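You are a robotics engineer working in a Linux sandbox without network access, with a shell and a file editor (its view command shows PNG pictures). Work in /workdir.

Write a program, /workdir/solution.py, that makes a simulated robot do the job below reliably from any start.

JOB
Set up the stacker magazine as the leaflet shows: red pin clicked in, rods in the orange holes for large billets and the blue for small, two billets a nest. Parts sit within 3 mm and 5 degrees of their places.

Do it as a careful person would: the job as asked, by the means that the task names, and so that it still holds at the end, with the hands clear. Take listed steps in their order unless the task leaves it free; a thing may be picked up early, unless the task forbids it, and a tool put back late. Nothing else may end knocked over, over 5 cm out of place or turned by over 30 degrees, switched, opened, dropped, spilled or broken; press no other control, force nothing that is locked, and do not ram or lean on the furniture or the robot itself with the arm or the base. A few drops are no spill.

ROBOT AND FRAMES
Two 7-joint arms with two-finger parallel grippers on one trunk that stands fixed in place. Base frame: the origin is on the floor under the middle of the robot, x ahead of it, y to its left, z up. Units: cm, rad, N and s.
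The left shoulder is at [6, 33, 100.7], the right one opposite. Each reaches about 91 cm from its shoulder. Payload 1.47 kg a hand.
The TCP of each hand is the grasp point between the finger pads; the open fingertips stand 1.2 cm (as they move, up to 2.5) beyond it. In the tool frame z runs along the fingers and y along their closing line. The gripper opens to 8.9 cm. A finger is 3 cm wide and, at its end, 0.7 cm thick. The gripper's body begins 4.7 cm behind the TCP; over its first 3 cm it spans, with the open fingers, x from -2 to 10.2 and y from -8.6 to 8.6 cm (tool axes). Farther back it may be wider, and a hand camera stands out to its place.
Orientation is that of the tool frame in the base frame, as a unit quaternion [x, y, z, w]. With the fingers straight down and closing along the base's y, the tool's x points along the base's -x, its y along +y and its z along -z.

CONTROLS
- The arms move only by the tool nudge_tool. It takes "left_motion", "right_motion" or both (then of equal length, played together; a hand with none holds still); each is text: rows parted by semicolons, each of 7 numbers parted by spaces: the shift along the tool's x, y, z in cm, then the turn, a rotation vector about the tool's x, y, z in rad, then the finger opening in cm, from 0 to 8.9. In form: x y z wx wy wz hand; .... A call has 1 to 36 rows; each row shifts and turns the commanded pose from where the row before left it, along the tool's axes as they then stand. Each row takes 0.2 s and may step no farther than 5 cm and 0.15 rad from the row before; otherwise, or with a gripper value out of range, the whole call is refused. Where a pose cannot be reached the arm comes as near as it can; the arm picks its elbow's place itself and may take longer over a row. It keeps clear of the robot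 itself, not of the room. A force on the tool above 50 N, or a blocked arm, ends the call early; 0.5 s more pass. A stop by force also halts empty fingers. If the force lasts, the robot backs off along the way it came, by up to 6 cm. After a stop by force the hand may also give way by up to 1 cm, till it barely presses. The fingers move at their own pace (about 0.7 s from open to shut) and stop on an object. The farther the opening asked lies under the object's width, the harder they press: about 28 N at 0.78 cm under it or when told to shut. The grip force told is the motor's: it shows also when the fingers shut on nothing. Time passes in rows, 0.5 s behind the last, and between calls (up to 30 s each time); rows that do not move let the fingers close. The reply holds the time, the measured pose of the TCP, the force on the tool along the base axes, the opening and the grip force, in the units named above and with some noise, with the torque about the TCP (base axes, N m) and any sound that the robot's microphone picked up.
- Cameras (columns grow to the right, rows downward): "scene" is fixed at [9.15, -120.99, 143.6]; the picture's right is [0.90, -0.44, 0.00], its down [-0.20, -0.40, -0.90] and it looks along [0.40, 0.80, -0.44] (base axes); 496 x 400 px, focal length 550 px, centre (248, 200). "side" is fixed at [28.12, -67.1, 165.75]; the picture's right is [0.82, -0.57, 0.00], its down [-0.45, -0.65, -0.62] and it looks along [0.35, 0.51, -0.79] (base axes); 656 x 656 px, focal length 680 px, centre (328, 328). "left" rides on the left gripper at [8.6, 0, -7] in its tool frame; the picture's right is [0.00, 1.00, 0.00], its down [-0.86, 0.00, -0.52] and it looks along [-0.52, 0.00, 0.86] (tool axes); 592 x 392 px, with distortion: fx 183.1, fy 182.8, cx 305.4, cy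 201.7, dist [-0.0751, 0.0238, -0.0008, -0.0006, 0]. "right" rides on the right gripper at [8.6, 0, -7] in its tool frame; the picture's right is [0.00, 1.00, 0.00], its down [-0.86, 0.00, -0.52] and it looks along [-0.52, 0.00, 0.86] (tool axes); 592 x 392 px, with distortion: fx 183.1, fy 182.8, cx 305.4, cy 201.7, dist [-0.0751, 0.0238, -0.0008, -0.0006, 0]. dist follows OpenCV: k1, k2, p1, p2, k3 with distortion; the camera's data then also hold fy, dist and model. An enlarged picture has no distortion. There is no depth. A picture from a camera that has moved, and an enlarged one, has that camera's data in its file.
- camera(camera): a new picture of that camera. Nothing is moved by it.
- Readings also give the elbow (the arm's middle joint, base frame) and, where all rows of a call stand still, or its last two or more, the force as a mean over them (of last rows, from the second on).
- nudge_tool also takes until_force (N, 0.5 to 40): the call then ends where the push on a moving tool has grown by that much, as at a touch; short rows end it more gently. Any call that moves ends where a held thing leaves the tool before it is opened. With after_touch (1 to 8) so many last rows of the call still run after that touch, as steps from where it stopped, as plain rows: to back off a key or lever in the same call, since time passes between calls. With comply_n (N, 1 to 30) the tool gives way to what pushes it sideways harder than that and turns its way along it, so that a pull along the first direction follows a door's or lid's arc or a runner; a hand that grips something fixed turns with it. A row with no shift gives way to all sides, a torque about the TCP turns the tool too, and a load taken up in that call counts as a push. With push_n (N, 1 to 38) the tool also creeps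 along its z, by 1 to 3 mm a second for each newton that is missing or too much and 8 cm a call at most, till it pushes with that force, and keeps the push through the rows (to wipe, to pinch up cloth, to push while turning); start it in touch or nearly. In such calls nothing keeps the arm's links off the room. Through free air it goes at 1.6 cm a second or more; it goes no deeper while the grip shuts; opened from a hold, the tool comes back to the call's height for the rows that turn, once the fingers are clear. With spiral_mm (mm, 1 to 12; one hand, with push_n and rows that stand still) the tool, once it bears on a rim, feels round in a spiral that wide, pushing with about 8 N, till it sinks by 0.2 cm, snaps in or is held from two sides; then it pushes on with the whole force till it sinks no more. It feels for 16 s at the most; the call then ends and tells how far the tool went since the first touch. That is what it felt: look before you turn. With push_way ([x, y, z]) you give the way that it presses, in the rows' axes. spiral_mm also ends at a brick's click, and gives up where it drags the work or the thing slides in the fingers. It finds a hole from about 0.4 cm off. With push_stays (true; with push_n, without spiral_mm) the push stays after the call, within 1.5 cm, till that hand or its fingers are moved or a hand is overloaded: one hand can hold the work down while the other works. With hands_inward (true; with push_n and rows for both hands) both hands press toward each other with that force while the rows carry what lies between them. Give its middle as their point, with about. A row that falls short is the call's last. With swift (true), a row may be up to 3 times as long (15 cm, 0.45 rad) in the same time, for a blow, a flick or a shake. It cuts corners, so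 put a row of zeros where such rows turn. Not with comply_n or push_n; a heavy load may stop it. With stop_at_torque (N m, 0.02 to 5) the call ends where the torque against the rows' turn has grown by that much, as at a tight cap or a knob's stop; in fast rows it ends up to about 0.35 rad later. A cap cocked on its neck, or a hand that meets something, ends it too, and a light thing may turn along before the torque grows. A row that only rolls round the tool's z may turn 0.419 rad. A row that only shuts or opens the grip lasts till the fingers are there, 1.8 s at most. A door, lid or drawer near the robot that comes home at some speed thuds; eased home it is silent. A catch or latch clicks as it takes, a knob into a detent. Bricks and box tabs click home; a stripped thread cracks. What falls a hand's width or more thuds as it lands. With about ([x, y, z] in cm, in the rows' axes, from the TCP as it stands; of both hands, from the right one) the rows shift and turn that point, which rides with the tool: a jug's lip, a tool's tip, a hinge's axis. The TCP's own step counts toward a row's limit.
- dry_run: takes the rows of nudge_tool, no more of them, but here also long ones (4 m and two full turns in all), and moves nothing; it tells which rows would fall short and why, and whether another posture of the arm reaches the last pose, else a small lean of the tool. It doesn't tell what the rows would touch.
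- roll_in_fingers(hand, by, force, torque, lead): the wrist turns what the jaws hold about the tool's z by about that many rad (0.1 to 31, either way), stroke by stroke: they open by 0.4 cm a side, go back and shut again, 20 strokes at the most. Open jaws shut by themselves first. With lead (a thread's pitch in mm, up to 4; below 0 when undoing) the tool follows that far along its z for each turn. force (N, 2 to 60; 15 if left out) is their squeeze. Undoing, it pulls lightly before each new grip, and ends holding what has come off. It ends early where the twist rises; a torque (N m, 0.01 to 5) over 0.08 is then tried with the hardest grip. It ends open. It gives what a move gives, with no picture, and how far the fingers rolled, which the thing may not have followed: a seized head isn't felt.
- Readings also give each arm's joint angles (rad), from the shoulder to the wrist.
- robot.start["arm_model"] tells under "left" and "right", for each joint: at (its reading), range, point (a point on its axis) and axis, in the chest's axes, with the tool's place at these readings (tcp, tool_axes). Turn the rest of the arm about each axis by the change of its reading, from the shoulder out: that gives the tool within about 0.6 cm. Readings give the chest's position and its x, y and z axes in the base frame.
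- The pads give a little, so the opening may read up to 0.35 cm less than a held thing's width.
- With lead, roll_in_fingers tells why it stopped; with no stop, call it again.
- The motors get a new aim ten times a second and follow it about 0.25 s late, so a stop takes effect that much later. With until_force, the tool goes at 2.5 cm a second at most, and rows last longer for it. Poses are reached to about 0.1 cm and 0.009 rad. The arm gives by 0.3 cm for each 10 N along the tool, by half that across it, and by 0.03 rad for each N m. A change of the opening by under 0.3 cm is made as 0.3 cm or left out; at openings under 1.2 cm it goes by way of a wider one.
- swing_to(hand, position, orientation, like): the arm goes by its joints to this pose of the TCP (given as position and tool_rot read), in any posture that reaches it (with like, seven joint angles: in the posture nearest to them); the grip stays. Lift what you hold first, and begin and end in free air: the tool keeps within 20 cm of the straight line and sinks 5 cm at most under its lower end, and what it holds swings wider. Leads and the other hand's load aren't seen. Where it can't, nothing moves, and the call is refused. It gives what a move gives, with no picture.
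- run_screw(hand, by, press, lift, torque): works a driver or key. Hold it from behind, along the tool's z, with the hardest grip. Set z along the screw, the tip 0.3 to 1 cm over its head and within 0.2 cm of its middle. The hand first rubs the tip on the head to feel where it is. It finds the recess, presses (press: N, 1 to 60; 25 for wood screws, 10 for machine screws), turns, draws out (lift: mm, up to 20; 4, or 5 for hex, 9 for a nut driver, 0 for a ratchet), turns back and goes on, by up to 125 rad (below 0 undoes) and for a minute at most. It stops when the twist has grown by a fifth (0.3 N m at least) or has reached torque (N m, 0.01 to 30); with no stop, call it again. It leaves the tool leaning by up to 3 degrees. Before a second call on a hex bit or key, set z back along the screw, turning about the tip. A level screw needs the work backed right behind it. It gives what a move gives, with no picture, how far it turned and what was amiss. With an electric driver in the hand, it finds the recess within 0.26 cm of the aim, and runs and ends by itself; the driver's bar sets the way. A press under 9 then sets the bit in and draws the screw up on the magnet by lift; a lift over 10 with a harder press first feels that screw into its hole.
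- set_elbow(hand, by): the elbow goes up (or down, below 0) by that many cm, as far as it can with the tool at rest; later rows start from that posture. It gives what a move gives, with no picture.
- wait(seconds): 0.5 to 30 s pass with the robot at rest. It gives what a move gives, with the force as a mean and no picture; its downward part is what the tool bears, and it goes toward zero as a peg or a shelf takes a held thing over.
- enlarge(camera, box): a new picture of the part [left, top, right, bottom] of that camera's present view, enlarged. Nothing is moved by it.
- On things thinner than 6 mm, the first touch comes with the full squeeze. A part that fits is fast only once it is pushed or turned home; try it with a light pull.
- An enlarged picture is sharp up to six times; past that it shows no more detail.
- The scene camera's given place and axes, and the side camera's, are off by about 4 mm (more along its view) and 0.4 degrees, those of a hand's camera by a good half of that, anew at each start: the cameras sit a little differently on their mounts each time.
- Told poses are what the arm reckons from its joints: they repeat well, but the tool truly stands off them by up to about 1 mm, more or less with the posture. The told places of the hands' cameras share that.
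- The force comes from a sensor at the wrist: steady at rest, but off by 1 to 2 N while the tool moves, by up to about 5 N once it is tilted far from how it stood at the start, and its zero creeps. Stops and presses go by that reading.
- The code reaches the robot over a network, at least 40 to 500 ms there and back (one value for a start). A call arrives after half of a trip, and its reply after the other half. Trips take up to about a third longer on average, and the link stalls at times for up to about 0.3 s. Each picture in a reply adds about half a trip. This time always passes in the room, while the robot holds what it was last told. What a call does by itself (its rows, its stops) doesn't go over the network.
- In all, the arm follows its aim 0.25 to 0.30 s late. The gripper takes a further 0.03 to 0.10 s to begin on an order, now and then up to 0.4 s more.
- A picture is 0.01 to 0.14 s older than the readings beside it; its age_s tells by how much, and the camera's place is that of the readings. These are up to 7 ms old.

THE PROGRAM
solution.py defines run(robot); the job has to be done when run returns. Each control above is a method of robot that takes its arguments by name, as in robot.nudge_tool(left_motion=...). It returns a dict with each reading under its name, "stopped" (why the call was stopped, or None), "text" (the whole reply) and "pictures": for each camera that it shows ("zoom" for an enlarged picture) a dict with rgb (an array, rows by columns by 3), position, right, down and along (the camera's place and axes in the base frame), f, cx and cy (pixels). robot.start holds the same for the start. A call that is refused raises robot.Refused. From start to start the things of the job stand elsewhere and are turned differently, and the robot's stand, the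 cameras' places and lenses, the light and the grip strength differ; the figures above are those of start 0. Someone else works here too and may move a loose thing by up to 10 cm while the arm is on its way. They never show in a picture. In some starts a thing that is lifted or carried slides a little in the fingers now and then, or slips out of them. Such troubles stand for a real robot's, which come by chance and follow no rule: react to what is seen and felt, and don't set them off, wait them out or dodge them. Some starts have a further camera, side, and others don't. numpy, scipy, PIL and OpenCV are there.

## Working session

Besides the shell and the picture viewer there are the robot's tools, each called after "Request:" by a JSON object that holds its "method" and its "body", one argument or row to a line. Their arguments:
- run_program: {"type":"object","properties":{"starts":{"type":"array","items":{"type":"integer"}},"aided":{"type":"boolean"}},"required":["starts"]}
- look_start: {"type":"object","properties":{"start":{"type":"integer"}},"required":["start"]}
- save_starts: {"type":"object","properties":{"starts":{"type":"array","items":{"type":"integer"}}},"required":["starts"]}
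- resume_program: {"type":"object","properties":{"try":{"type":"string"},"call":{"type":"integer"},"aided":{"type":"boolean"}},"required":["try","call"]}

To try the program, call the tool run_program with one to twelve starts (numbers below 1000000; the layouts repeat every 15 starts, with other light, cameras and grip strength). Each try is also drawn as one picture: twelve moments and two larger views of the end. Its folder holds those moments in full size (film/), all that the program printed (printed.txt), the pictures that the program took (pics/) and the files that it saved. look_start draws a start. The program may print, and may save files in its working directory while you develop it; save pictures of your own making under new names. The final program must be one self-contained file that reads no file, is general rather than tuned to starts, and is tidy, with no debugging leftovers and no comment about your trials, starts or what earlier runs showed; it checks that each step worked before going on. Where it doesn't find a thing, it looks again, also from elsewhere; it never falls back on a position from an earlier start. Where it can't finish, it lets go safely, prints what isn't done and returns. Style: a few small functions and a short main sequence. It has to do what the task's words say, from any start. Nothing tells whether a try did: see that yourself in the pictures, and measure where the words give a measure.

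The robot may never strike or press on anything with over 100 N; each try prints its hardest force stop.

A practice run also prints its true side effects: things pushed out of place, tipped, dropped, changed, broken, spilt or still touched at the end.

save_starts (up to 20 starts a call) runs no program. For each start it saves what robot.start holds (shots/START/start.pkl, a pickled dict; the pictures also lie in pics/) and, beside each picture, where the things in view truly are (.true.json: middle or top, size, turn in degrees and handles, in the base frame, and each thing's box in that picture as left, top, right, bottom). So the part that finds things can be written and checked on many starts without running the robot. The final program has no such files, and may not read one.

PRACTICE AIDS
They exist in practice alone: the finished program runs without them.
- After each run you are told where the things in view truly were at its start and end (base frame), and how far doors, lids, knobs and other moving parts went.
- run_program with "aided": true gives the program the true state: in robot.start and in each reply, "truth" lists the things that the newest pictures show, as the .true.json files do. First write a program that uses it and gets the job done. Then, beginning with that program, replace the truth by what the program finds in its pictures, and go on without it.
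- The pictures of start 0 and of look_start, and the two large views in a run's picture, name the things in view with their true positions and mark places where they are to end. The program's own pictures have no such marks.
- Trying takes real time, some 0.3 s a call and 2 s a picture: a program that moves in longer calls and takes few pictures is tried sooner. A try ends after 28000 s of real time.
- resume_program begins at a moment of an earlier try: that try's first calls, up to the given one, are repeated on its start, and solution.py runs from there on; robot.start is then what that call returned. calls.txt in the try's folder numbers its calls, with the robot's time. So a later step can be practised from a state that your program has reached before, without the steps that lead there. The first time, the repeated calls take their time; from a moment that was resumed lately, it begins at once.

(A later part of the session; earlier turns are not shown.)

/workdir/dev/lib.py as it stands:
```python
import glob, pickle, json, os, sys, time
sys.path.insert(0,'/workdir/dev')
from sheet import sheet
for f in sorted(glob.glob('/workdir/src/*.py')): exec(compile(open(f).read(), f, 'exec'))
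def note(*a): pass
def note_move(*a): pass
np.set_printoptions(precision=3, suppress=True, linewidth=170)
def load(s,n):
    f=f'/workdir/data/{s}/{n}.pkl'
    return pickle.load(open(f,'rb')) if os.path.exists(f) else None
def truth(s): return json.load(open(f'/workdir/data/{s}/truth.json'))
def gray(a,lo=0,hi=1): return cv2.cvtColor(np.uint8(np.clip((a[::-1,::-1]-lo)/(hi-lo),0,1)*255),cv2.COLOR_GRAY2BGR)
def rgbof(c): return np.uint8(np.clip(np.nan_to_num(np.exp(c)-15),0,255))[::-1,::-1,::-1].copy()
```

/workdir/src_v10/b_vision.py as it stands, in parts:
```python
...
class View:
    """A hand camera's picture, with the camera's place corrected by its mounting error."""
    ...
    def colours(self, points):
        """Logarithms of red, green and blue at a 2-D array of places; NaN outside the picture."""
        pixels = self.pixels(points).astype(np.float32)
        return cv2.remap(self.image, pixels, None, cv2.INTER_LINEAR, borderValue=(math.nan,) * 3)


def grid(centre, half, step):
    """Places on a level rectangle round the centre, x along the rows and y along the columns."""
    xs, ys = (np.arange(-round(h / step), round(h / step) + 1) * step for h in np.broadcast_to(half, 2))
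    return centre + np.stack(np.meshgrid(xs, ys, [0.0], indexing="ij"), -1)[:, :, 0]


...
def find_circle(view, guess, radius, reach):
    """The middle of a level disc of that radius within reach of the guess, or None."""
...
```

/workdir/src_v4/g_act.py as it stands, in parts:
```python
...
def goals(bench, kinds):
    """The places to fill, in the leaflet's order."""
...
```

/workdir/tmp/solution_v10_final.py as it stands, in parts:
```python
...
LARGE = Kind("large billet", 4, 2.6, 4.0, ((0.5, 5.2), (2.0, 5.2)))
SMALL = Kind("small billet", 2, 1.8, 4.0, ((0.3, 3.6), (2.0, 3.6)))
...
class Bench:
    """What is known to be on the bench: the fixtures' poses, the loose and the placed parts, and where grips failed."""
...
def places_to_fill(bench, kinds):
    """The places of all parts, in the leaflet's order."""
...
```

```bash
cd /workdir && r=runs/041_start427; ls $r/pics | grep zoom.png | cut -c1-3 | tr '\n' ' '; echo; awk '{printf "%s:%s:%s ", $1,int($2),substr($4,1,1)}' $r/calls.txt | cut -c1-7000; echo; cat src/c_world.py
```

```text
004 008 011 014 018 026 030 033 037 040 043 046 049 051 057 059 064 071 080 087 090 098 100 106 108 111 113 116 118 122 126 138 141 149 171 174 180 187 190 192 199 205 209 211 217 224 227 229 235 242 245 247 255 257 262 264 266 269 272 274 276 278 285 291 294 297 304 310 314 318 324 330 333 337 343 345 350 352 355 357 360 362 364 366 370 372 389 448 455 461 464 471 478 482 484 490 496 500 502 510 516 520 522 529 536 539 541 549 554 558 560 567 572 576 578 583 585 587 589 592 594 596 599 603 605 632 638 643 645 651 656 663 675 681 696 711 728 734 736 742 747 752 755 762 767 771 773 777 779 781 783 788 790 792 794 797 799 802 805 807 812 814 816 818 821 823 825 827 831 833 838 841 843 848 850 852 854 857 859 861 863 867 869 874 877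 879 884 886 888 890 893 895 897 899 903 905 910 913 915 920 922 924 926 929 931 933 935 939 941 946 948 952 954 959 961 963 965 968 970 972 974 978 980 984 
1:3:s 2:7:s 3:8:e 4:9:s 5:10:s 6:12:s 7:12:e 8:19:s 9:19:e 10:21:s 11:22:s 12:22:e 13:24:s 14:26:s 15:26:e 16:29:n 17:31:s 18:33:s 19:35:s 20:37:s 21:37:e 22:39:s 23:40:s 24:40:e 25:42:s 26:44:s 27:44:e 28:47:n 29:51:s 30:51:e 31:52:s 32:53:e 33:54:s 34:56:s 35:56:e 36:59:s 37:59:e 38:69:s 39:69:e 40:71:s 41:71:e 42:73:s 43:74:s 44:75:s 45:77:s 46:77:e 47:78:s 48:79:e 49:93:s 50:96:s 51:97:n 52:97:e 53:100:s 54:101:s 55:102:s 56:104:s 57:104:n 58:105:e 59:107:n 60:109:s 61:111:s 62:112:s 63:114:s 64:115:n 65:115:e 66:121:n 67:123:s 68:125:s 69:128:s 70:128:e 71:138:n 72:138:e 73:141:n 74:143:n 75:145:n 76:147:n 77:148:s 78:149:n 79:149:e 80:151:s 81:151:e 82:153:s 83:154:s 84:156:s 85:158:s 86:158:e 87:160:s 88:160:e 89:168:s 90:168:e 91:170:s 92:170:e 93:172:s 94:174:s 95:174:e 96:176:s 97:176:e 98:195:s 99:196:s 100:196:e 101:203:s 102:208:n 103:208:e 104:211:n 105:212:n 106:214:n 107:216:s 108:217:n 109:223:n 110:225:n 111:226:n 112:229:s 113:230:n 114:230:e 115:236:n 116:236:e 117:239:n 118:240:n 119:242:n 120:243:s 121:245:s 122:247:s 123:248:n 124:248:e 125:249:n 126:253:n 127:255:n 128:257:n 129:258:n 130:259:n 131:260:n 132:261:n 133:263:n 134:264:n 135:265:n 136:266:n 137:267:n 138:268:n 139:270:n 140:273:s 141:274:s 142:276:s 143:277:n 144:277:e 145:279:n 146:279:e 147:282:n 148:283:n 149:285:n 150:286:s 151:287:n 152:287:e 153:288:n 154:292:n 155:294:n 156:296:n 157:297:n 158:297:e 159:301:s 160:303:n 161:303:e 162:305:n 163:305:e 164:308:n 165:310:n 166:311:n 167:313:s 168:314:n 169:314:e 170:315:n 171:319:n 172:321:n 173:322:n 174:324:n 175:324:e 176:326:s 177:327:n 178:327:e 179:330:n 180:330:e 181:332:n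 182:333:n 183:335:n 184:336:s 185:337:n 186:337:e 187:339:n 188:343:n 189:345:n 190:346:n 191:347:n 192:348:e 193:350:s 194:351:n 195:351:e 196:354:n 197:354:e 198:356:n 199:357:n 200:359:n 201:361:s 202:362:n 203:362:e 204:363:n 205:367:n 206:369:n 207:371:n 208:372:n 209:372:e 210:374:s 211:376:n 212:376:e 213:378:n 214:378:e 215:381:n 216:382:n 217:383:n 218:384:n 219:386:s 220:387:n 221:387:e 222:389:s 223:389:e 224:391:s 225:392:s 226:393:s 227:396:s 228:396:e 229:398:s 230:398:e 231:403:s 232:403:e 233:405:s 234:405:e 235:407:s 236:409:s 237:409:e 238:412:s 239:412:e 240:418:s 241:418:e 242:422:n 243:422:e 244:424:n 245:426:n 246:427:n 247:429:s 248:429:n 249:430:e 250:431:n 251:435:n 252:437:n 253:439:n 254:440:n 255:440:e 256:442:s 257:443:n 258:443:e 259:445:s 260:447:n 261:447:e 262:450:n 263:451:n 264:452:n 265:454:s 266:456:n 267:456:e 268:457:n 269:461:n 270:464:n 271:465:n 272:466:n 273:467:e 274:469:s 275:470:s 276:471:n 277:472:e 278:473:s 279:475:n 280:475:e 281:478:n 282:479:n 283:480:n 284:483:s 285:484:n 286:484:e 287:485:n 288:489:n 289:491:n 290:493:n 291:494:n 292:494:e 293:497:s 294:499:n 295:499:e 296:501:s 297:503:n 298:503:e 299:506:n 300:507:n 301:508:n 302:510:s 303:511:n 304:511:e 305:514:s 306:514:e 307:516:s 308:517:s 309:520:s 310:521:s 311:521:e 312:523:s 313:523:e 314:528:s 315:528:e 316:530:s 317:530:e 318:532:s 319:534:s 320:534:e 321:537:s 322:537:e 323:543:s 324:543:e 325:544:s 326:544:e 327:546:s 328:548:s 329:550:s 330:550:e 331:551:s 332:551:e 333:583:s 334:586:s 335:587:s 336:591:n 337:594:n 338:596:n 339:597:n 340:598:n 341:600:n 342:602:s 343:604:s 344:606:s 345:607:s 346:608:s 347:609:n 348:609:e 349:610:n 350:616:n 351:618:n 352:619:n 353:620:n 354:622:n 355:623:n 356:624:n 357:625:n 358:626:n 359:627:n 360:629:n 361:630:n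 362:631:n 363:633:n 364:634:n 365:635:n 366:636:n 367:637:n 368:638:n 369:640:n 370:641:n 371:642:n 372:644:n 373:645:n 374:646:n 375:647:n 376:648:n 377:649:n 378:651:n 379:652:n 380:653:n 381:654:n 382:656:n 383:657:n 384:658:n 385:659:n 386:660:n 387:662:n 388:663:n 389:664:n 390:665:n 391:667:n 392:668:n 393:669:n 394:670:n 395:671:n 396:673:n 397:674:n 398:675:n 399:676:n 400:678:n 401:679:n 402:680:n 403:681:n 404:682:n 405:682:e 406:684:s 407:686:s 408:687:s 409:688:s 410:690:n 411:690:e 412:692:s 413:695:n 414:696:n 415:697:n 416:698:n 417:699:e 418:701:s 419:703:n 420:703:e 421:706:n 422:707:n 423:709:n 424:710:s 425:711:s 426:712:n 427:712:e 428:714:n 429:718:n 430:720:n 431:721:n 432:722:n 433:722:e 434:724:s 435:726:s 436:728:n 437:728:e 438:730:n 439:730:e 440:733:n 441:734:n 442:736:n 443:737:s 444:738:n 445:738:e 446:739:n 447:743:n 448:746:n 449:747:n 450:748:n 451:748:e 452:750:s 453:752:s 454:754:n 455:754:e 456:756:n 457:756:e 458:759:n 459:760:n 460:762:n 461:764:s 462:765:s 463:767:n 464:767:e 465:768:n 466:772:n 467:774:n 468:776:n 469:777:n 470:777:e 471:780:s 472:781:s 473:783:n 474:783:e 475:785:n 476:785:e 477:788:n 478:789:n 479:790:n 480:792:s 481:794:s 482:795:n 483:795:e 484:797:n 485:801:n 486:803:n 487:804:n 488:805:n 489:805:e 490:808:s 491:809:n 492:810:e 493:814:n 494:815:e 495:817:n 496:818:n 497:820:n 498:822:n 499:824:s 500:824:n 501:825:e 502:826:n 503:829:n 504:830:n 505:831:n 506:831:e 507:834:s 508:836:s 509:838:n 510:838:e 511:843:n 512:843:e 513:845:n 514:847:n 515:849:n 516:850:s 517:851:n 518:851:e 519:853:n 520:855:n 521:856:n 522:858:n 523:858:e 524:859:n 525:861:s 526:862:n 527:862:e 528:865:s 529:865:e 530:867:s 531:868:s 532:870:s 533:871:s 534:871:e 535:873:s 536:873:e 537:876:s 538:876:e 539:878:s 540:878:e 541:880:s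 542:882:s 543:882:e 544:884:s 545:884:e 546:889:s 547:889:e 548:890:s 549:890:e 550:893:s 551:894:s 552:897:s 553:897:e 554:898:s 555:898:e 556:930:s 557:932:s 558:934:s 559:938:n 560:940:n 561:941:n 562:943:n 563:947:s 564:948:n 565:954:n 566:955:n 567:957:n 568:959:n 569:961:s 570:962:s 571:964:s 572:965:s 573:967:s 574:972:n 575:975:n 576:977:n 577:979:n 578:981:s 579:984:s 580:985:n 581:985:e 582:986:n 583:989:n 584:990:n 585:991:n 586:991:e 587:994:s 588:995:s 589:997:s 590:998:n 591:998:e 592:1003:n 593:1003:e 594:1006:n 595:1007:n 596:1009:n 597:1010:s 598:1011:n 599:1011:e 600:1013:n 601:1016:n 602:1017:n 603:1018:n 604:1018:e 605:1019:n 606:1021:s 607:1023:s 608:1025:s 609:1027:n 610:1028:n 611:1028:e 612:1030:s 613:1031:s 614:1032:n 615:1037:n 616:1042:n 617:1043:n 618:1045:n 619:1046:s 620:1048:s 621:1049:n 622:1049:e 623:1050:s 624:1052:s 625:1053:s 626:1054:s 627:1055:n 628:1055:e 629:1056:s 630:1057:s 631:1059:s 632:1060:s 633:1061:n 634:1065:n 635:1066:n 636:1067:n 637:1069:n 638:1070:s 639:1072:s 640:1073:s 641:1074:s 642:1075:n 643:1075:e 644:1076:s 645:1077:s 646:1078:s 647:1079:s 648:1081:n 649:1085:n 650:1086:n 651:1087:n 652:1089:n 653:1090:s 654:1091:s 655:1092:s 656:1094:s 657:1094:n 658:1095:e 659:1096:s 660:1097:s 661:1098:s 662:1100:s 663:1101:n 664:1105:n 665:1106:n 666:1107:n 667:1109:n 668:1110:n 669:1112:s 670:1114:s 671:1115:s 672:1117:n 673:1117:n 674:1118:e 675:1120:n 676:1121:s 677:1123:s 678:1124:s 679:1126:s 680:1126:e 681:1131:n 682:1131:e 683:1134:n 684:1135:n 685:1136:n 686:1138:s 687:1139:n 688:1139:e 689:1140:n 690:1143:n 691:1144:n 692:1145:n 693:1145:e 694:1147:n 695:1149:s 696:1151:s 697:1154:s 698:1154:e 699:1158:n 700:1159:e 701:1161:n 702:1163:n 703:1165:n 704:1167:s 705:1168:s 


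# ---------------------------------------------------------------- the bench

def distance_to(block, points):
    """How far each point is from an upright block: (x, y, top, yaw, half length, half width, radius of corners)."""
    x, y, top, yaw, length, width, radius = block
    along, across = np.moveaxis(np.abs(turned(points[..., :2] - (x, y), -yaw)) - (length, width), -1, 0)
    aside = np.hypot(np.maximum(along, 0), np.maximum(across, 0)) + np.minimum(np.maximum(along, across), 0)
    return np.maximum(aside - radius, points[..., 2] - top)


class Bench:
    """What is known to be on the bench: the fixtures' poses, the loose and the placed parts, and where grips failed."""

    def __init__(self, plate):
        self.plate, self.rack = plate, None
        self.height = plate[2] - PLATE_SIZE[2]
        self.leaflet = (np.zeros(1), np.full(1, 1e3))
        self.loose, self.placed, self.failed = [], [], []
        self.leeway = 0.0  # by how much a hand may come nearer to things than usual

    def missing(self, kind):
        """How many parts of a kind are not accounted for."""
        return kind.count - sum(part.kind is kind for part in self.loose + self.placed)

    def failures(self, place, reach):
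        """How often a grip has failed near a place."""
        return sum(math.dist(place, tcp) < reach for tcp in self.failed)

    def forget(self, part):
        self.loose, self.placed = ([other for other in parts if math.dist(other.middle, part.middle) > 0.7]
                                   for parts in (self.loose, self.placed))

    def without(self, *parts):
        """The bench as it would be with those parts taken away."""
        bench = copy(self)
        for part in parts:
            bench.forget(part)
        return bench

    def note_placed(self, goals):
        """Counts the loose parts that sit in one of the goals as placed."""
        for goal, part in product(goals, self.loose):
            if part.kind is goal.kind and math.dist(part.top, goal.top) < 0.7:
                self.forget(part)
                self.placed.append(goal)

    def on_plate(self, part):
        return self.floor(part.middle) == self.plate[2]

    def fixtures(self):
        """The plate, the rack and the plate's tabs as blocks."""
        blocks = [(*pose, size[0] / 2, size[1] / 2, 0) for pose, size in
                  ((self.plate, PLATE_SIZE), (self.rack, RACK_SIZE)) if pose is not None]
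        return blocks + [(*on(self.plate, tab, 0.7 - PLATE_SIZE[2]), self.plate[3], 1.2, 1.4, 0) for tab in TABS]

    def blocks(self):
        return self.fixtures() + [part.block for part in self.loose + self.placed]

    def clearance(self, points, blocks):
        """How far each point is from the blocks, the wall and the leaflet, which leans back from its foot."""
        x, y, z = np.moveaxis(points, -1, 0)
        room = np.interp(y, *self.leaflet) + (z - self.height) * math.tan(20 * DEG) - x - 0.5
        room = np.minimum(room, self.plate[1] + WALL - 1 - y)
        return np.min([room, *(distance_to(block, points) for block in blocks)], 0)

    def has_room_for(self, part):
        """Whether a part that was seen can be a further one, and not a known one seen at another depth."""
        known = self.loose + self.placed
        return (self.clearance(part.middle, [other.block for other in known]) > min(part.kind.radius - 0.4, 1.2)
                and all(math.dist(part.top, other.top) > 3.1 for other in known))

    def floor(self, places):
        """The height of the bench, plate or rack under a place or an array of them."""
        feet = places * (1, 1, 0) + self.height * UP
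        tops = [np.where(distance_to(block, feet) < 0, block[2], self.height) for block in self.fixtures()[:2]]
        return np.max(tops, 0)

    def hidden(self, view, places):
        """Which of some places lie behind the plate or the rack."""
        behind = np.zeros(places.shape[:-1], bool)
        for block in self.fixtures()[:2]:
            if block[2] > places[..., 2].max():
                behind |= distance_to(block, view.towards(places, block[2] - 0.01)) < 0
        return behind


def leaflet_foot(views, bench):
    """For each y, the x at which the white leaflet behind the plate begins: on a line, and far off past its ends."""
    places = grid(on(bench.plate, (22, 0), -PLATE_SIZE[2]), (14, 45), 0.5)
    white = np.zeros(places.shape[:2], np.uint8)
    for view in views:
        plain = np.nanmedian(view.colours(grid(at_height(view.origin, bench.height), 18, 1)).min(-1))
        white |= view.colours(places).min(-1) > plain + 0.45
    _, labels, stats, _ = cv2.connectedComponentsWithStats(white)
    behind_plate = np.bincount(labels[:, 60:-60].ravel(), minlength=len(stats))
    behind_plate[0] = 0
    white = (labels == behind_plate.argmax()) & (behind_plate.max() > 50)
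    ys, foot = places[0, :, 1], np.where(white.any(0), places[white.argmax(0), 0, 0], 1e3)
    line = np.polyval(siegelslopes(foot[60:-60], ys[60:-60]), ys)
    stretches, _ = label(median_filter(foot, 9) < line + 1.2)
    along = (stretches > 0) & np.isin(stretches, stretches[60:-60])
    return ys, minimum_filter(np.where(along, line, 1e3), 5)


def redness(colours):
    """Red less green, for its brightness: about 0.1 on the bench and 0.6 on the pin."""
    return np.nan_to_num(np.tanh((colours[..., 0] - colours[..., 1]) / 2))


def pin_shadow(view, pin, centre, step, size):
    """The pin as the view would show it on a level grid round the centre: masks of its red and its grey."""
    side = np.cross(pin.axis, UP) if pin.lying else np.array([1.0, 0, 0])
    circle = heading(np.arange(24) * 15 * DEG)[:, :2] @ [side, np.cross(pin.axis, side)]
    image = np.zeros((2 * size + 1,) * 2, np.uint8)
    for paint, outline in PIN_OUTLINE[::1 if (view.origin - pin.middle) @ pin.axis < 0 else -1]:
        points = np.concatenate([pin.top - depth * pin.axis + radius * circle for depth, radius in outline])
        cells = (view.towards(points, centre[2]) - centre)[:, 1::-1] / step + size
        cv2.fillConvexPoly(image, cv2.convexHull(np.int32(cells * 16)), paint, shift=4)
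    return np.float32(np.dstack([image == 1, image == 2]))


def fit_pin(view, bench, poses):
    """Shifts each of some poses of the pin to fit the colours; gives the best overlap (0 to 1) and that pin."""
    step, size, centre = 0.05, 75, poses[0].top - 1.3 * poses[0].axis
    places = grid(centre, 5.5, step)
    colours = view.colours(places)
    ring = np.linalg.norm(view.towards(places, bench.plate[2]) - on(bench.plate, RED_HOLE), axis=-1) < 1.3
    shown = ~(ring | bench.hidden(view, places) | np.isnan(colours[..., 0]))
    red = np.clip((redness(colours) - 0.27) / 0.08, -1, 1) * shown
    coolness, blue = np.nan_to_num([colours[..., 2] - colours[..., 0], colours[..., 2]])
    steely = np.maximum(coolness - np.median(coolness) - 0.12, blue - np.median(blue) - 0.35)
    grey = np.clip(steely / 0.1, -1, 1) * shown
    evidence, found = np.float32(np.dstack([red, 0.6 * grey])), []
    for pin in poses:
        score = cv2.matchTemplate(evidence, pin_shadow(view, pin, centre, step, size), cv2.TM_CCORR)
        found.append((score.max(), replace(pin, top=pin.top + places[size:-size, size:-size][peak(score)] - centre)))
    score, pin = max(found, key=lambda item: item[0])
    return score / (max(np.sum(red > 0), 4.5 / step ** 2) + 1 / step ** 2), pin


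def loose_pin(view, bench, guess):
    """The pin, lying or standing on its head, whose red is near the guess: overlap and pin."""
    floor = np.append(guess[:2], bench.floor(guess))
    poses = [Part(PIN, floor + PIN.radius * UP + 1.3 * axis, axis) for axis in heading(np.arange(120) * 3 * DEG)]
    return fit_pin(view, bench, poses + [Part(PIN, floor, -UP)])


def pins_in(view, bench):
    """The red patches of a view that could be the pin, as (overlap, pin)."""
    places = grid(on(bench.plate, (0, 0), PIN.radius - PLATE_SIZE[2]), (35, 75), 0.2)
    red = (redness(view.colours(places)) > 0.3) & (bench.clearance(places, []) > 0)
    _, labels, stats, _ = cv2.connectedComponentsWithStats(np.uint8(red))
    patches = [places[labels == n].mean(0) for n, area in enumerate(stats[:, 4] * 0.2 ** 2) if 2.5 < area < 20]
    return [loose_pin(view, bench, view.towards(patch, bench.floor(patch) + PIN.radius)) for patch in patches]
```

View /workdir/runs/041_start427/film.png

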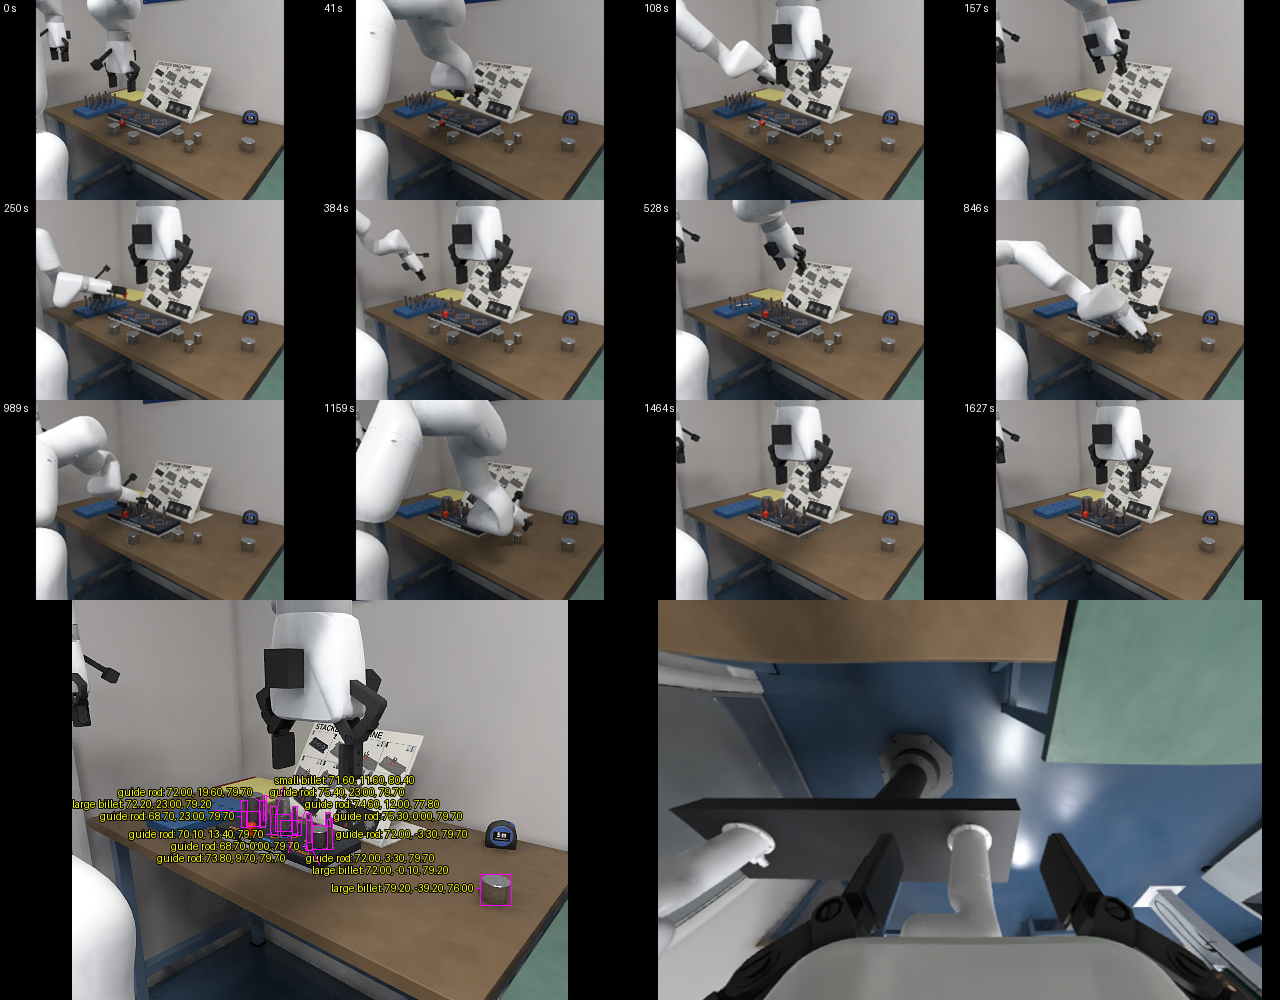

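```bash
cd /workdir && python dev/sheet.py tmp/s.png 3 0.85 runs/041_start427/pics/{343,345,352,366,389,448,455,461,478}_zoom.png; grep -n "def find_circle" -A48 src/b_vision.py
```

```text
115:def find_circle(view, guess, radius, reach):
116-    """The middle of a level disc of that radius within reach of the guess, or None."""
117-    step = 0.03 + radius / 40
118-    places = grid(guess, reach + radius + 0.2, step)
119-    score = circle_map(view, places, step, radius) * (np.linalg.norm(places - guess, axis=-1) <= reach)
120-    centre, seen_radius, share = fit_circle(view, places[peak(score)], radius)
121-    good = score.max() > 0.3 and share > 0.55 and -0.04 - radius / 25 < seen_radius - radius < 0.13
122-    note('   circle', guess, 'off', (centre - guess)[:2], 'r %.3f of %.2f score %.2f share %.2f' % (seen_radius, radius, score.max(), share), good)  #DEV
123-    return centre if good else None
124-
125-
126-def outline_scores(view, kind, ends):
127-    """How clearly cylinders, each given by two ends, stand out in grey from what is round them; NaN if out of view."""
128-    middle, axis = ends.mean(1, keepdims=True), unit(np.diff(ends, axis=1))
129-    sight = unit(middle - view.origin)
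130-    side = unit(np.cross(axis, sight))
131-    lengthways = np.cross(sight, side)
132-    bulge = np.cross(axis, side) * np.sign(np.sum(axis * sight, -1, keepdims=True))
133-    spine = middle + axis * kind.length * np.linspace(-0.43, 0.43, 8)[:, None]
134-    rim = axis * kind.length / 2 + kind.radius * heading(np.radians([55, 90, 125]))[:, :2] @ np.hstack([side, bulge])
135-    border = np.hstack([spine + kind.radius * side, spine - kind.radius * side, middle + rim, middle - rim])
136-    outward = np.repeat(np.hstack([side, -side, lengthways, -lengthways]), [8, 8, 3, 3], 1)
137-    outer, inner, core = (tones(view.colours(border + depth * outward)) for depth in (0.17, -0.17, -0.5))
138-    contrast, tint = np.sum((outer - inner) ** 2, -1), np.sum(core[..., 1:] ** 2, -1)
139-    shares = np.add.reduceat(contrast / (contrast + 0.02) / (1 + 16 * tint ** 2), [0, 8, 16, 19], 1) / [8, 8, 3, 3]
140-    return np.prod(shares ** [0.35, 0.35, 0.15, 0.15], 1)
141-
142-
143-def best_ends(views, kind, pairs):
144-    """Of some pairs of ends, the one whose four clearest views bear it out best: that score and the pair."""
145-    scores = np.sort(np.nan_to_num([outline_scores(view, kind, pairs) for view in views]), 0)[-4:].mean(0)
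146-    return scores.max(), pairs[scores.argmax()]
147-
148-
149-def fit_ends(views, kind, ends, freedom):
150-    """Shifts the ends of a cylinder, by less and less and as freely as given for each axis, for the best fit."""
151-    shifts = np.random.default_rng(0).normal(size=(6, 500, 2, 3)) * np.linspace(0, 1, 500)[:, None, None] * freedom
152-    for size, shift in zip(np.geomspace(0.4, 0.06, len(shifts)), shifts):
153-        score, ends = best_ends(views, kind, ends + size * shift)
154-    return score, ends
155-
156-
157-def bars_in(view, kind, height):
158-    """The ends of what looks like lying cylinders in a view: pairs of parallel edges of the right length."""
159-    step, half = 0.12 + kind.radius / 20, kind.length / 2
160-    places, near, scores = grid(at_height(view.origin, height), (26, 40), step), grid(0, half + 2, step), []
161-    for angle, edges in edge_maps(view, places, step, 36):
162-        along, across = np.abs(near @ heading(angle + 90 * DEG)), near @ heading(angle)
163-        line = np.exp(-(across / step) ** 2) * np.sign(half - along) * (along < half + 2)
```

View /workdir/tmp/s.png

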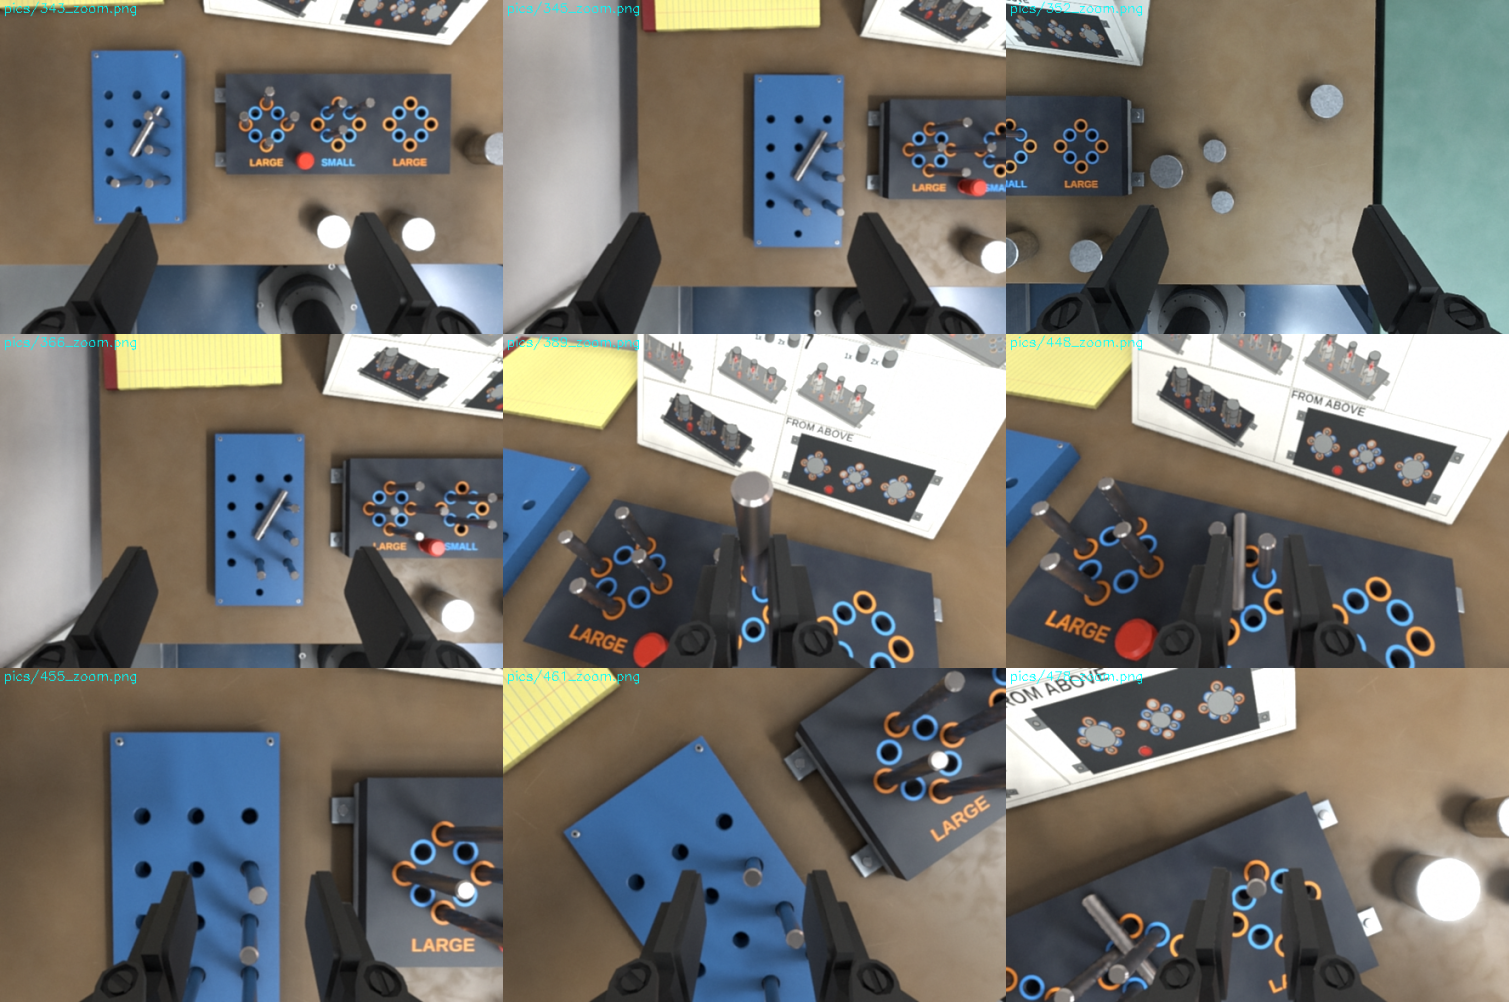

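```bash
cd /workdir && python dev/t64.py runs/041_start427 11.45 8 | tail -3 && cat > solution.py <<'EOF'
import numpy as np
from scipy.spatial.transform import Rotation
def run(robot):
    r = robot.camera(camera="left")
    r2 = robot.camera(camera="scene")
    s = robot.start
    r = robot.wait(seconds=0.5)
    for side in ("left","right"):
        R = Rotation.from_quat(r[side+"_tool_rot"]).as_matrix()
        print(side, r[side+"_position"], R.T.round(3).tolist(), r[side+"_width"])
    for t in r2["truth"]:
        if "rod" in t["name"] and (t.get("tilt",0) > 1 or t["centre"][2] > 80.5): print({k:v for k,v in t.items() if k!="box"})
EOF
```

```text
right [-0.159  0.225 -0.061 -0.003  0.003 -0.   ] [72.063 11.376 77.413 -0.001]
left [ 0.053 -0.079  0.162 -0.005  0.     0.002] [72.053 11.463 77.312 -0.004]
[72.058 11.419 77.363 -0.002] [70.058 43.919 76.663  0.   ]
```

Request:
{"method": "resume_program", "body": {
  "try": "041_start427",
  "call": 338,
  "aided": true
}}

```text
start 427: the program ran to its end; ended at 598 s after 3 calls; force stops 0; side effects: none; picture: runs/042_start427/film.png
truly, at the start (base frame, cm): guide rod middle [63.1, 48.6, 78.9], turned -90.0 degrees; guide rod middle [63.1, 44.0, 78.9], turned -90.0 degrees; guide rod middle [63.1, 39.4, 78.9], turned -90.0 degrees; guide rod middle [67.7, 48.6, 78.9], turned -90.0 degrees; guide rod middle [67.7, 44.0, 78.9], turned -90.0 degrees; guide rod middle [67.7, 39.4, 78.9], turned -90.0 degrees; guide rod middle [72.3, 48.6, 78.9], turned -90.0 degrees; guide rod middle [72.3, 44.0, 78.9], turned -90.0 degrees; guide rod middle [72.3, 39.4, 78.9], turned -90.0 degrees; guide rod middle [76.9, 48.6, 78.9], turned -90.0 degrees; guide rod middle [76.9, 44.0,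 78.9], turned -90.0 degrees; guide rod middle [76.9, 39.4, 78.9], turned -90.0 degrees; large billet middle [79.2, -39.2, 76.0], turned 87.0 degrees; small billet middle [63.2, -22.8, 76.0], turned 29.0 degrees; large billet middle [68.0, -14.0, 76.0], turned -47.0 degrees; large billet middle [54.9, 12.4, 76.0], turned -15.0 degrees
truly, at the end (base frame, cm): guide rod middle [70.2, 13.2, 79.7], turned -82.0 degrees; guide rod middle [63.1, 44.0, 78.9], turned -90.0 degrees; guide rod middle [63.1, 39.4, 78.9], turned -90.0 degrees; guide rod middle [68.7, 23.0, 79.7], turned -91.0 degrees; guide rod middle [71.0, 42.2, 77.2], turned -121.0 degrees; guide rod middle [67.7, 39.4, 78.9], turned -90.0 degrees; guide rod middle [72.0, 26.3, 79.7], turned -90.0 degrees; guide rod middle [73.8, 13.3, 79.7], turned -86.0 degrees; guide rod middle [72.3, 39.4, 78.9], turned -90.0 degrees; guide rod middle [75.3, 22.9, 79.7], turned -90.0 degrees; guide rod middle [72.0, 19.6, 79.7], turned -97.0 degrees; guide rod middle [73.8, 9.7, 79.7], turned -99.0 degrees; large billet middle [79.2, -39.2, 76.0], turned 87.0 degrees; small billet middle [63.2, -22.8, 76.0], turned 29.0 degrees; large billet middle [68.0, -14.0, 76.0], turned -47.0 degrees; large billet middle [54.9, 12.4, 76.0], turned -15.0 degrees
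left [70.87, 42.53, 79.45] [[-0.509, 0.751, -0.42], [0.827, 0.563, 0.004], [0.239, -0.345, -0.907]] 3.44
right [33.95, -33.13, 107.69] [[1.0, -0.0, 0.002], [0.0, -1.0, -0.002], [0.002, 0.002, -1.0]] 8.88
{'name': 'guide rod', 'centre': [71.0, 42.2, 77.2], 'size': [1.2, 1.2, 9.0], 'yaw': -121.0, 'tilt': 90, 'foot_top_z': [76.5, 77.9]}
```

Request:
{"method": "resume_program", "body": {
  "try": "041_start427",
  "call": 349,
  "aided": true
}}

```text
start 427: the program ran to its end; ended at 612 s after 3 calls; force stops 0; side effects: mg rod4 is still touched; picture: runs/043_start427/film.png
truly, at the start (base frame, cm): guide rod middle [63.1, 48.6, 78.9], turned -90.0 degrees; guide rod middle [63.1, 44.0, 78.9], turned -90.0 degrees; guide rod middle [63.1, 39.4, 78.9], turned -90.0 degrees; guide rod middle [67.7, 48.6, 78.9], turned -90.0 degrees; guide rod middle [67.7, 44.0, 78.9], turned -90.0 degrees; guide rod middle [67.7, 39.4, 78.9], turned -90.0 degrees; guide rod middle [72.3, 48.6, 78.9], turned -90.0 degrees; guide rod middle [72.3, 44.0, 78.9], turned -90.0 degrees; guide rod middle [72.3, 39.4, 78.9], turned -90.0 degrees; guide rod middle [76.9, 48.6, 78.9], turned -90.0 degrees; guide rod middle [76.9, 44.0, 78.9], turned -90.0 degrees; guide rod middle [76.9, 39.4, 78.9], turned -90.0 degrees; large billet middle [79.2, -39.2, 76.0], turned 87.0 degrees; small billet middle [63.2, -22.8, 76.0], turned 29.0 degrees; large billet middle [68.0, -14.0, 76.0], turned -47.0 degrees; large billet middle [54.9, 12.4, 76.0], turned -15.0 degrees
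truly, at the end (base frame, cm): guide rod middle [70.2, 13.2, 79.7], turned -82.0 degrees; guide rod middle [63.1, 44.0, 78.9], turned -90.0 degrees; guide rod middle [63.1, 39.4, 78.9], turned -90.0 degrees; guide rod middle [68.7, 23.0, 79.7], turned -91.0 degrees; guide rod middle [70.3, 9.7, 94.7], turned 98.0 degrees; guide rod middle [67.7, 39.4, 78.9], turned -90.0 degrees; guide rod middle [72.0, 26.3, 79.7], turned -90.0 degrees; guide rod middle [73.8, 13.3, 79.7], turned -86.0 degrees; guide rod middle [72.0, 39.1, 78.9], turned -87.0 degrees; guide rod middle [75.3, 22.9, 79.7], turned -90.0 degrees; guide rod middle [72.0, 19.6, 79.7], turned -97.0 degrees; guide rod middle [73.8, 9.7, 79.7], turned -99.0 degrees; large billet middle [79.2, -39.2, 76.0], turned 87.0 degrees; small billet middle [63.2, -22.8, 76.0], turned 29.0 degrees; large billet middle [68.0, -14.0, 76.0], turned -47.0 degrees; large billet middle [54.9, 12.4, 76.0], turned -15.0 degrees
left [67.79, 9.05, 94.98] [[0.405, 0.107, 0.908], [0.261, -0.965, -0.003], [0.876, 0.238, -0.419]] 1.2
right [33.95, -33.13, 107.69] [[1.0, -0.0, 0.002], [0.0, -1.0, -0.002], [0.002, 0.002, -1.0]] 8.88
{'name': 'guide rod', 'centre': [70.3, 9.7, 94.7], 'size': [1.2, 1.2, 9.0], 'yaw': 98.0, 'tilt': 176, 'foot_top_z': [90.2, 99.2]}
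{'name': 'guide rod', 'centre': [72.0, 39.1, 78.9], 'size': [1.2, 1.2, 9.0], 'yaw': -87.0, 'tilt': 7, 'foot_top_z': [74.4, 83.5]}
```

Request:
{"method": "resume_program", "body": {
  "try": "041_start427",
  "call": 402,
  "aided": true
}}

```text
start 427: the program ran to its end; ended at 682 s after 3 calls; force stops 0; side effects: mg rod4 is still touched; picture: runs/044_start427/film.png
truly, at the start (base frame, cm): guide rod middle [63.1, 48.6, 78.9], turned -90.0 degrees; guide rod middle [63.1, 44.0, 78.9], turned -90.0 degrees; guide rod middle [63.1, 39.4, 78.9], turned -90.0 degrees; guide rod middle [67.7, 48.6, 78.9], turned -90.0 degrees; guide rod middle [67.7, 44.0, 78.9], turned -90.0 degrees; guide rod middle [67.7, 39.4, 78.9], turned -90.0 degrees; guide rod middle [72.3, 48.6, 78.9], turned -90.0 degrees; guide rod middle [72.3, 44.0, 78.9], turned -90.0 degrees; guide rod middle [72.3, 39.4, 78.9], turned -90.0 degrees; guide rod middle [76.9, 48.6, 78.9], turned -90.0 degrees; guide rod middle [76.9, 44.0, 78.9], turned -90.0 degrees; guide rod middle [76.9, 39.4, 78.9], turned -90.0 degrees; large billet middle [79.2, -39.2, 76.0], turned 87.0 degrees; small billet middle [63.2, -22.8, 76.0], turned 29.0 degrees; large billet middle [68.0, -14.0, 76.0], turned -47.0 degrees; large billet middle [54.9, 12.4, 76.0], turned -15.0 degrees
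truly, at the end (base frame, cm): guide rod middle [70.2, 13.2, 79.7], turned -82.0 degrees; guide rod middle [63.1, 44.0, 78.9], turned -90.0 degrees; guide rod middle [63.1, 39.4, 78.9], turned -90.0 degrees; guide rod middle [68.7, 23.0, 79.7], turned -91.0 degrees; guide rod middle [70.1, 9.4, 81.7], turned 95.0 degrees; guide rod middle [67.7, 39.4, 78.9], turned -90.0 degrees; guide rod middle [72.0, 26.3, 79.7], turned -90.0 degrees; guide rod middle [73.8, 13.3, 79.7], turned -86.0 degrees; guide rod middle [72.0, 39.1, 78.9], turned -87.0 degrees; guide rod middle [75.3, 22.9, 79.7], turned -90.0 degrees; guide rod middle [72.0, 19.6, 79.7], turned -97.0 degrees; guide rod middle [73.8, 9.7, 79.7], turned -99.0 degrees; large billet middle [79.2, -39.2, 76.0], turned 87.0 degrees; small billet middle [63.2, -22.8, 76.0], turned 29.0 degrees; large billet middle [68.0, -14.0, 76.0], turned -47.0 degrees; large billet middle [54.9, 12.4, 76.0], turned -15.0 degrees
left [67.63, 8.7, 81.52] [[0.398, 0.111, 0.911], [0.262, -0.965, 0.004], [0.879, 0.237, -0.413]] 1.2
right [33.95, -33.12, 107.69] [[1.0, -0.0, 0.002], [0.0, -1.0, -0.002], [0.002, 0.002, -1.0]] 8.88
{'name': 'guide rod', 'centre': [70.1, 9.4, 81.7], 'size': [1.2, 1.2, 9.0], 'yaw': 95.0, 'tilt': 174, 'foot_top_z': [77.1, 86.3]}
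{'name': 'guide rod', 'centre': [72.0, 39.1, 78.9], 'size': [1.2, 1.2, 9.0], 'yaw': -87.0, 'tilt': 7, 'foot_top_z': [74.4, 83.5]}
```

```bash
cd /workdir && cp tmp/solution_v10_final.py solution.py && sed -n 60,124p src/b_vision.py && cat dev/lib.py && cat > dev/t65.py <<'EOF'
from lib import *
import lib
from PIL import Image
run='runs/041_start427/pics/'
def shot(n):
    j=json.load(open(run+'%03d_zoom.json'%n)); d={k:np.array(v) if isinstance(v,list) else v for k,v in j.items()}
    d['rgb']=np.array(Image.open(run+'%03d_zoom.png'%n).convert('RGB')); return d
w=pickle.load(open('tmp/w.pkl','rb'))
b=Bench(w['plate']); goals=list(places_to_fill(b,[LARGE,SMALL,LARGE]))
lib.note=print
v=View(shot(448),w['mounts']['left']); print(v.origin)
ims=[]
for g in goals[5:9]:
    print(g.top, find_circle(v,g.top,0.6,0.6))
    ims.append(rgbof(v.colours(grid(g.top,3,0.02))))
cv2.imwrite('tmp/o.png',np.hstack(ims))
EOF
python dev/t65.py
```

```text
    return colours @ np.float32([[0.33, 1.5, 1], [0.33, 0, -1], [0.33, -1.5, 0]])


def ring_map(view, places, step):
    """How well a painted ring fits at each place: up to 1 for an orange one, down to -1 for a blue one."""
    warmth = np.nan_to_num(np.exp(view.colours(places)) @ np.float32([1, 0, -1]))
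    radius = np.linalg.norm(grid(0, 1.25, step), axis=-1)
    ring, disc = np.exp(-((radius - 0.89) / 0.17) ** 2), (radius < 1.26) / np.sum(radius < 1.26)
    kernel = disc * (ring - np.sum(ring * disc))
    spread = cv2.filter2D(warmth ** 2, -1, disc) - cv2.filter2D(warmth, -1, disc) ** 2
    return cv2.filter2D(warmth, -1, kernel) / np.sqrt((np.abs(spread) + 50) * np.sum(kernel * ring))


def edge_maps(view, places, step, count=12):
    """For each of some directions, how surely an edge faces that way at each place (0 to 1)."""
    image = cv2.GaussianBlur(tones(view.colours(places)), (0, 0), 0.8)
    gx, gy = np.nan_to_num(np.gradient(image, step, axis=(0, 1)))
    xx, xy, yy = (np.sum(a * b, -1) for a, b in ((gx, gx), (gx, gy), (gy, gy)))
    floor = (0.035 / step) ** 2
    for angle in np.arange(count) * math.pi / count:
        facing = (xx - yy) * math.cos(2 * angle) + 2 * xy * math.sin(2 * angle)
        yield angle, np.maximum(facing / (xx + yy + floor), 0) ** 2


def circle_map(view, places, step, radius):
    """The share of a level circle round each place that runs along an edge."""
    return np.mean([shifted(edges, side * radius / step * heading(angle))
                    for angle, edges in edge_maps(view, places, step) for side in (1, -1)], 0)


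def best_pose_of(pattern, places, step):
    """Where a pattern of (point, map) collects the most from its maps: that score and the pose."""
    pattern = [(point, widened(score, 1)) for point, score in pattern]
    found = []
    for yaw in np.arange(-20, 21, 2) * DEG:
        score = np.mean([shifted(score, turned(point, yaw) / step) for point, score in pattern], 0)
        found.append((score.max(), np.append(places[peak(score)], yaw)))
    return max(found, key=lambda item: item[0])


def fit_circle(view, centre, radius):
    """Fits a level circle to the edge near the given one: centre, radius and the share that lies on the edge."""
    ways = heading(np.arange(60) * 6 * DEG)
    terms = np.column_stack([ways[:, :2], np.ones(len(ways))])
    for reach in (0.3, 0.2):
        offsets = np.arange(-reach, reach, 0.01)
        profile = tones(view.colours(centre + (radius + offsets)[:, None] * ways[:, None]))
        slope = np.gradient(cv2.GaussianBlur(profile, (0, 0), 2.5, sigmaY=0.7), 0.01, axis=1)
        strength = np.nan_to_num(np.linalg.norm(slope, axis=-1))
        edge, clear = offsets[strength.argmax(1)], strength.max(1) > 0.3
        fit = least_squares(lambda p: (terms @ p - edge) * clear, np.zeros(3), loss="cauchy", f_scale=0.03)
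        centre, radius = centre + (*fit.x[:2], 0), radius + fit.x[2]
    return centre, radius, np.mean(clear & (np.abs(fit.fun) < 0.07))


def find_circle(view, guess, radius, reach):
    """The middle of a level disc of that radius within reach of the guess, or None."""
    step = 0.03 + radius / 40
    places = grid(guess, reach + radius + 0.2, step)
    score = circle_map(view, places, step, radius) * (np.linalg.norm(places - guess, axis=-1) <= reach)
    centre, seen_radius, share = fit_circle(view, places[peak(score)], radius)
    good = score.max() > 0.3 and share > 0.55 and -0.04 - radius / 25 < seen_radius - radius < 0.13
    note('   circle', guess, 'off', (centre - guess)[:2], 'r %.3f of %.2f score %.2f share %.2f' % (seen_radius, radius, score.max(), share), good)  #DEV
    return centre if good else None

import glob, pickle, json, os, sys, time
sys.path.insert(0,'/workdir/dev')
from sheet import sheet
for f in sorted(glob.glob('/workdir/src/*.py')): exec(compile(open(f).read(), f, 'exec'))
def note(*a): pass
def note_move(*a): pass
np.set_printoptions(precision=3, suppress=True, linewidth=170)
def load(s,n):
    f=f'/workdir/data/{s}/{n}.pkl'
    return pickle.load(open(f,'rb')) if os.path.exists(f) else None
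def truth(s): return json.load(open(f'/workdir/data/{s}/truth.json'))
def gray(a,lo=0,hi=1): return cv2.cvtColor(np.uint8(np.clip((a[::-1,::-1]-lo)/(hi-lo),0,1)*255),cv2.COLOR_GRAY2BGR)
def rgbof(c): return np.uint8(np.clip(np.nan_to_num(np.exp(c)-15),0,255))[::-1,::-1,::-1].copy()
[ 65.115   8.039 101.881]
   circle [73.855 13.207 84.363] off [-0.139 -0.025] r 0.623 of 0.60 score 0.65 share 0.77 True
[73.855 13.207 84.363] [73.716 13.183 84.363]
   circle [73.846  9.622 84.363] off [-0.12   0.016] r 0.622 of 0.60 score 0.75 share 0.93 True
[73.846  9.622 84.363] [73.727  9.639 84.363]
   circle [70.27  13.216 84.363] off [0.146 0.124] r 0.558 of 0.60 score 0.18 share 0.62 False
[70.27  13.216 84.363] None
   circle [70.261  9.631 84.363] off [-0.159 -0.109] r 0.637 of 0.60 score 0.32 share 0.55 False
[70.261  9.631 84.363] None
```

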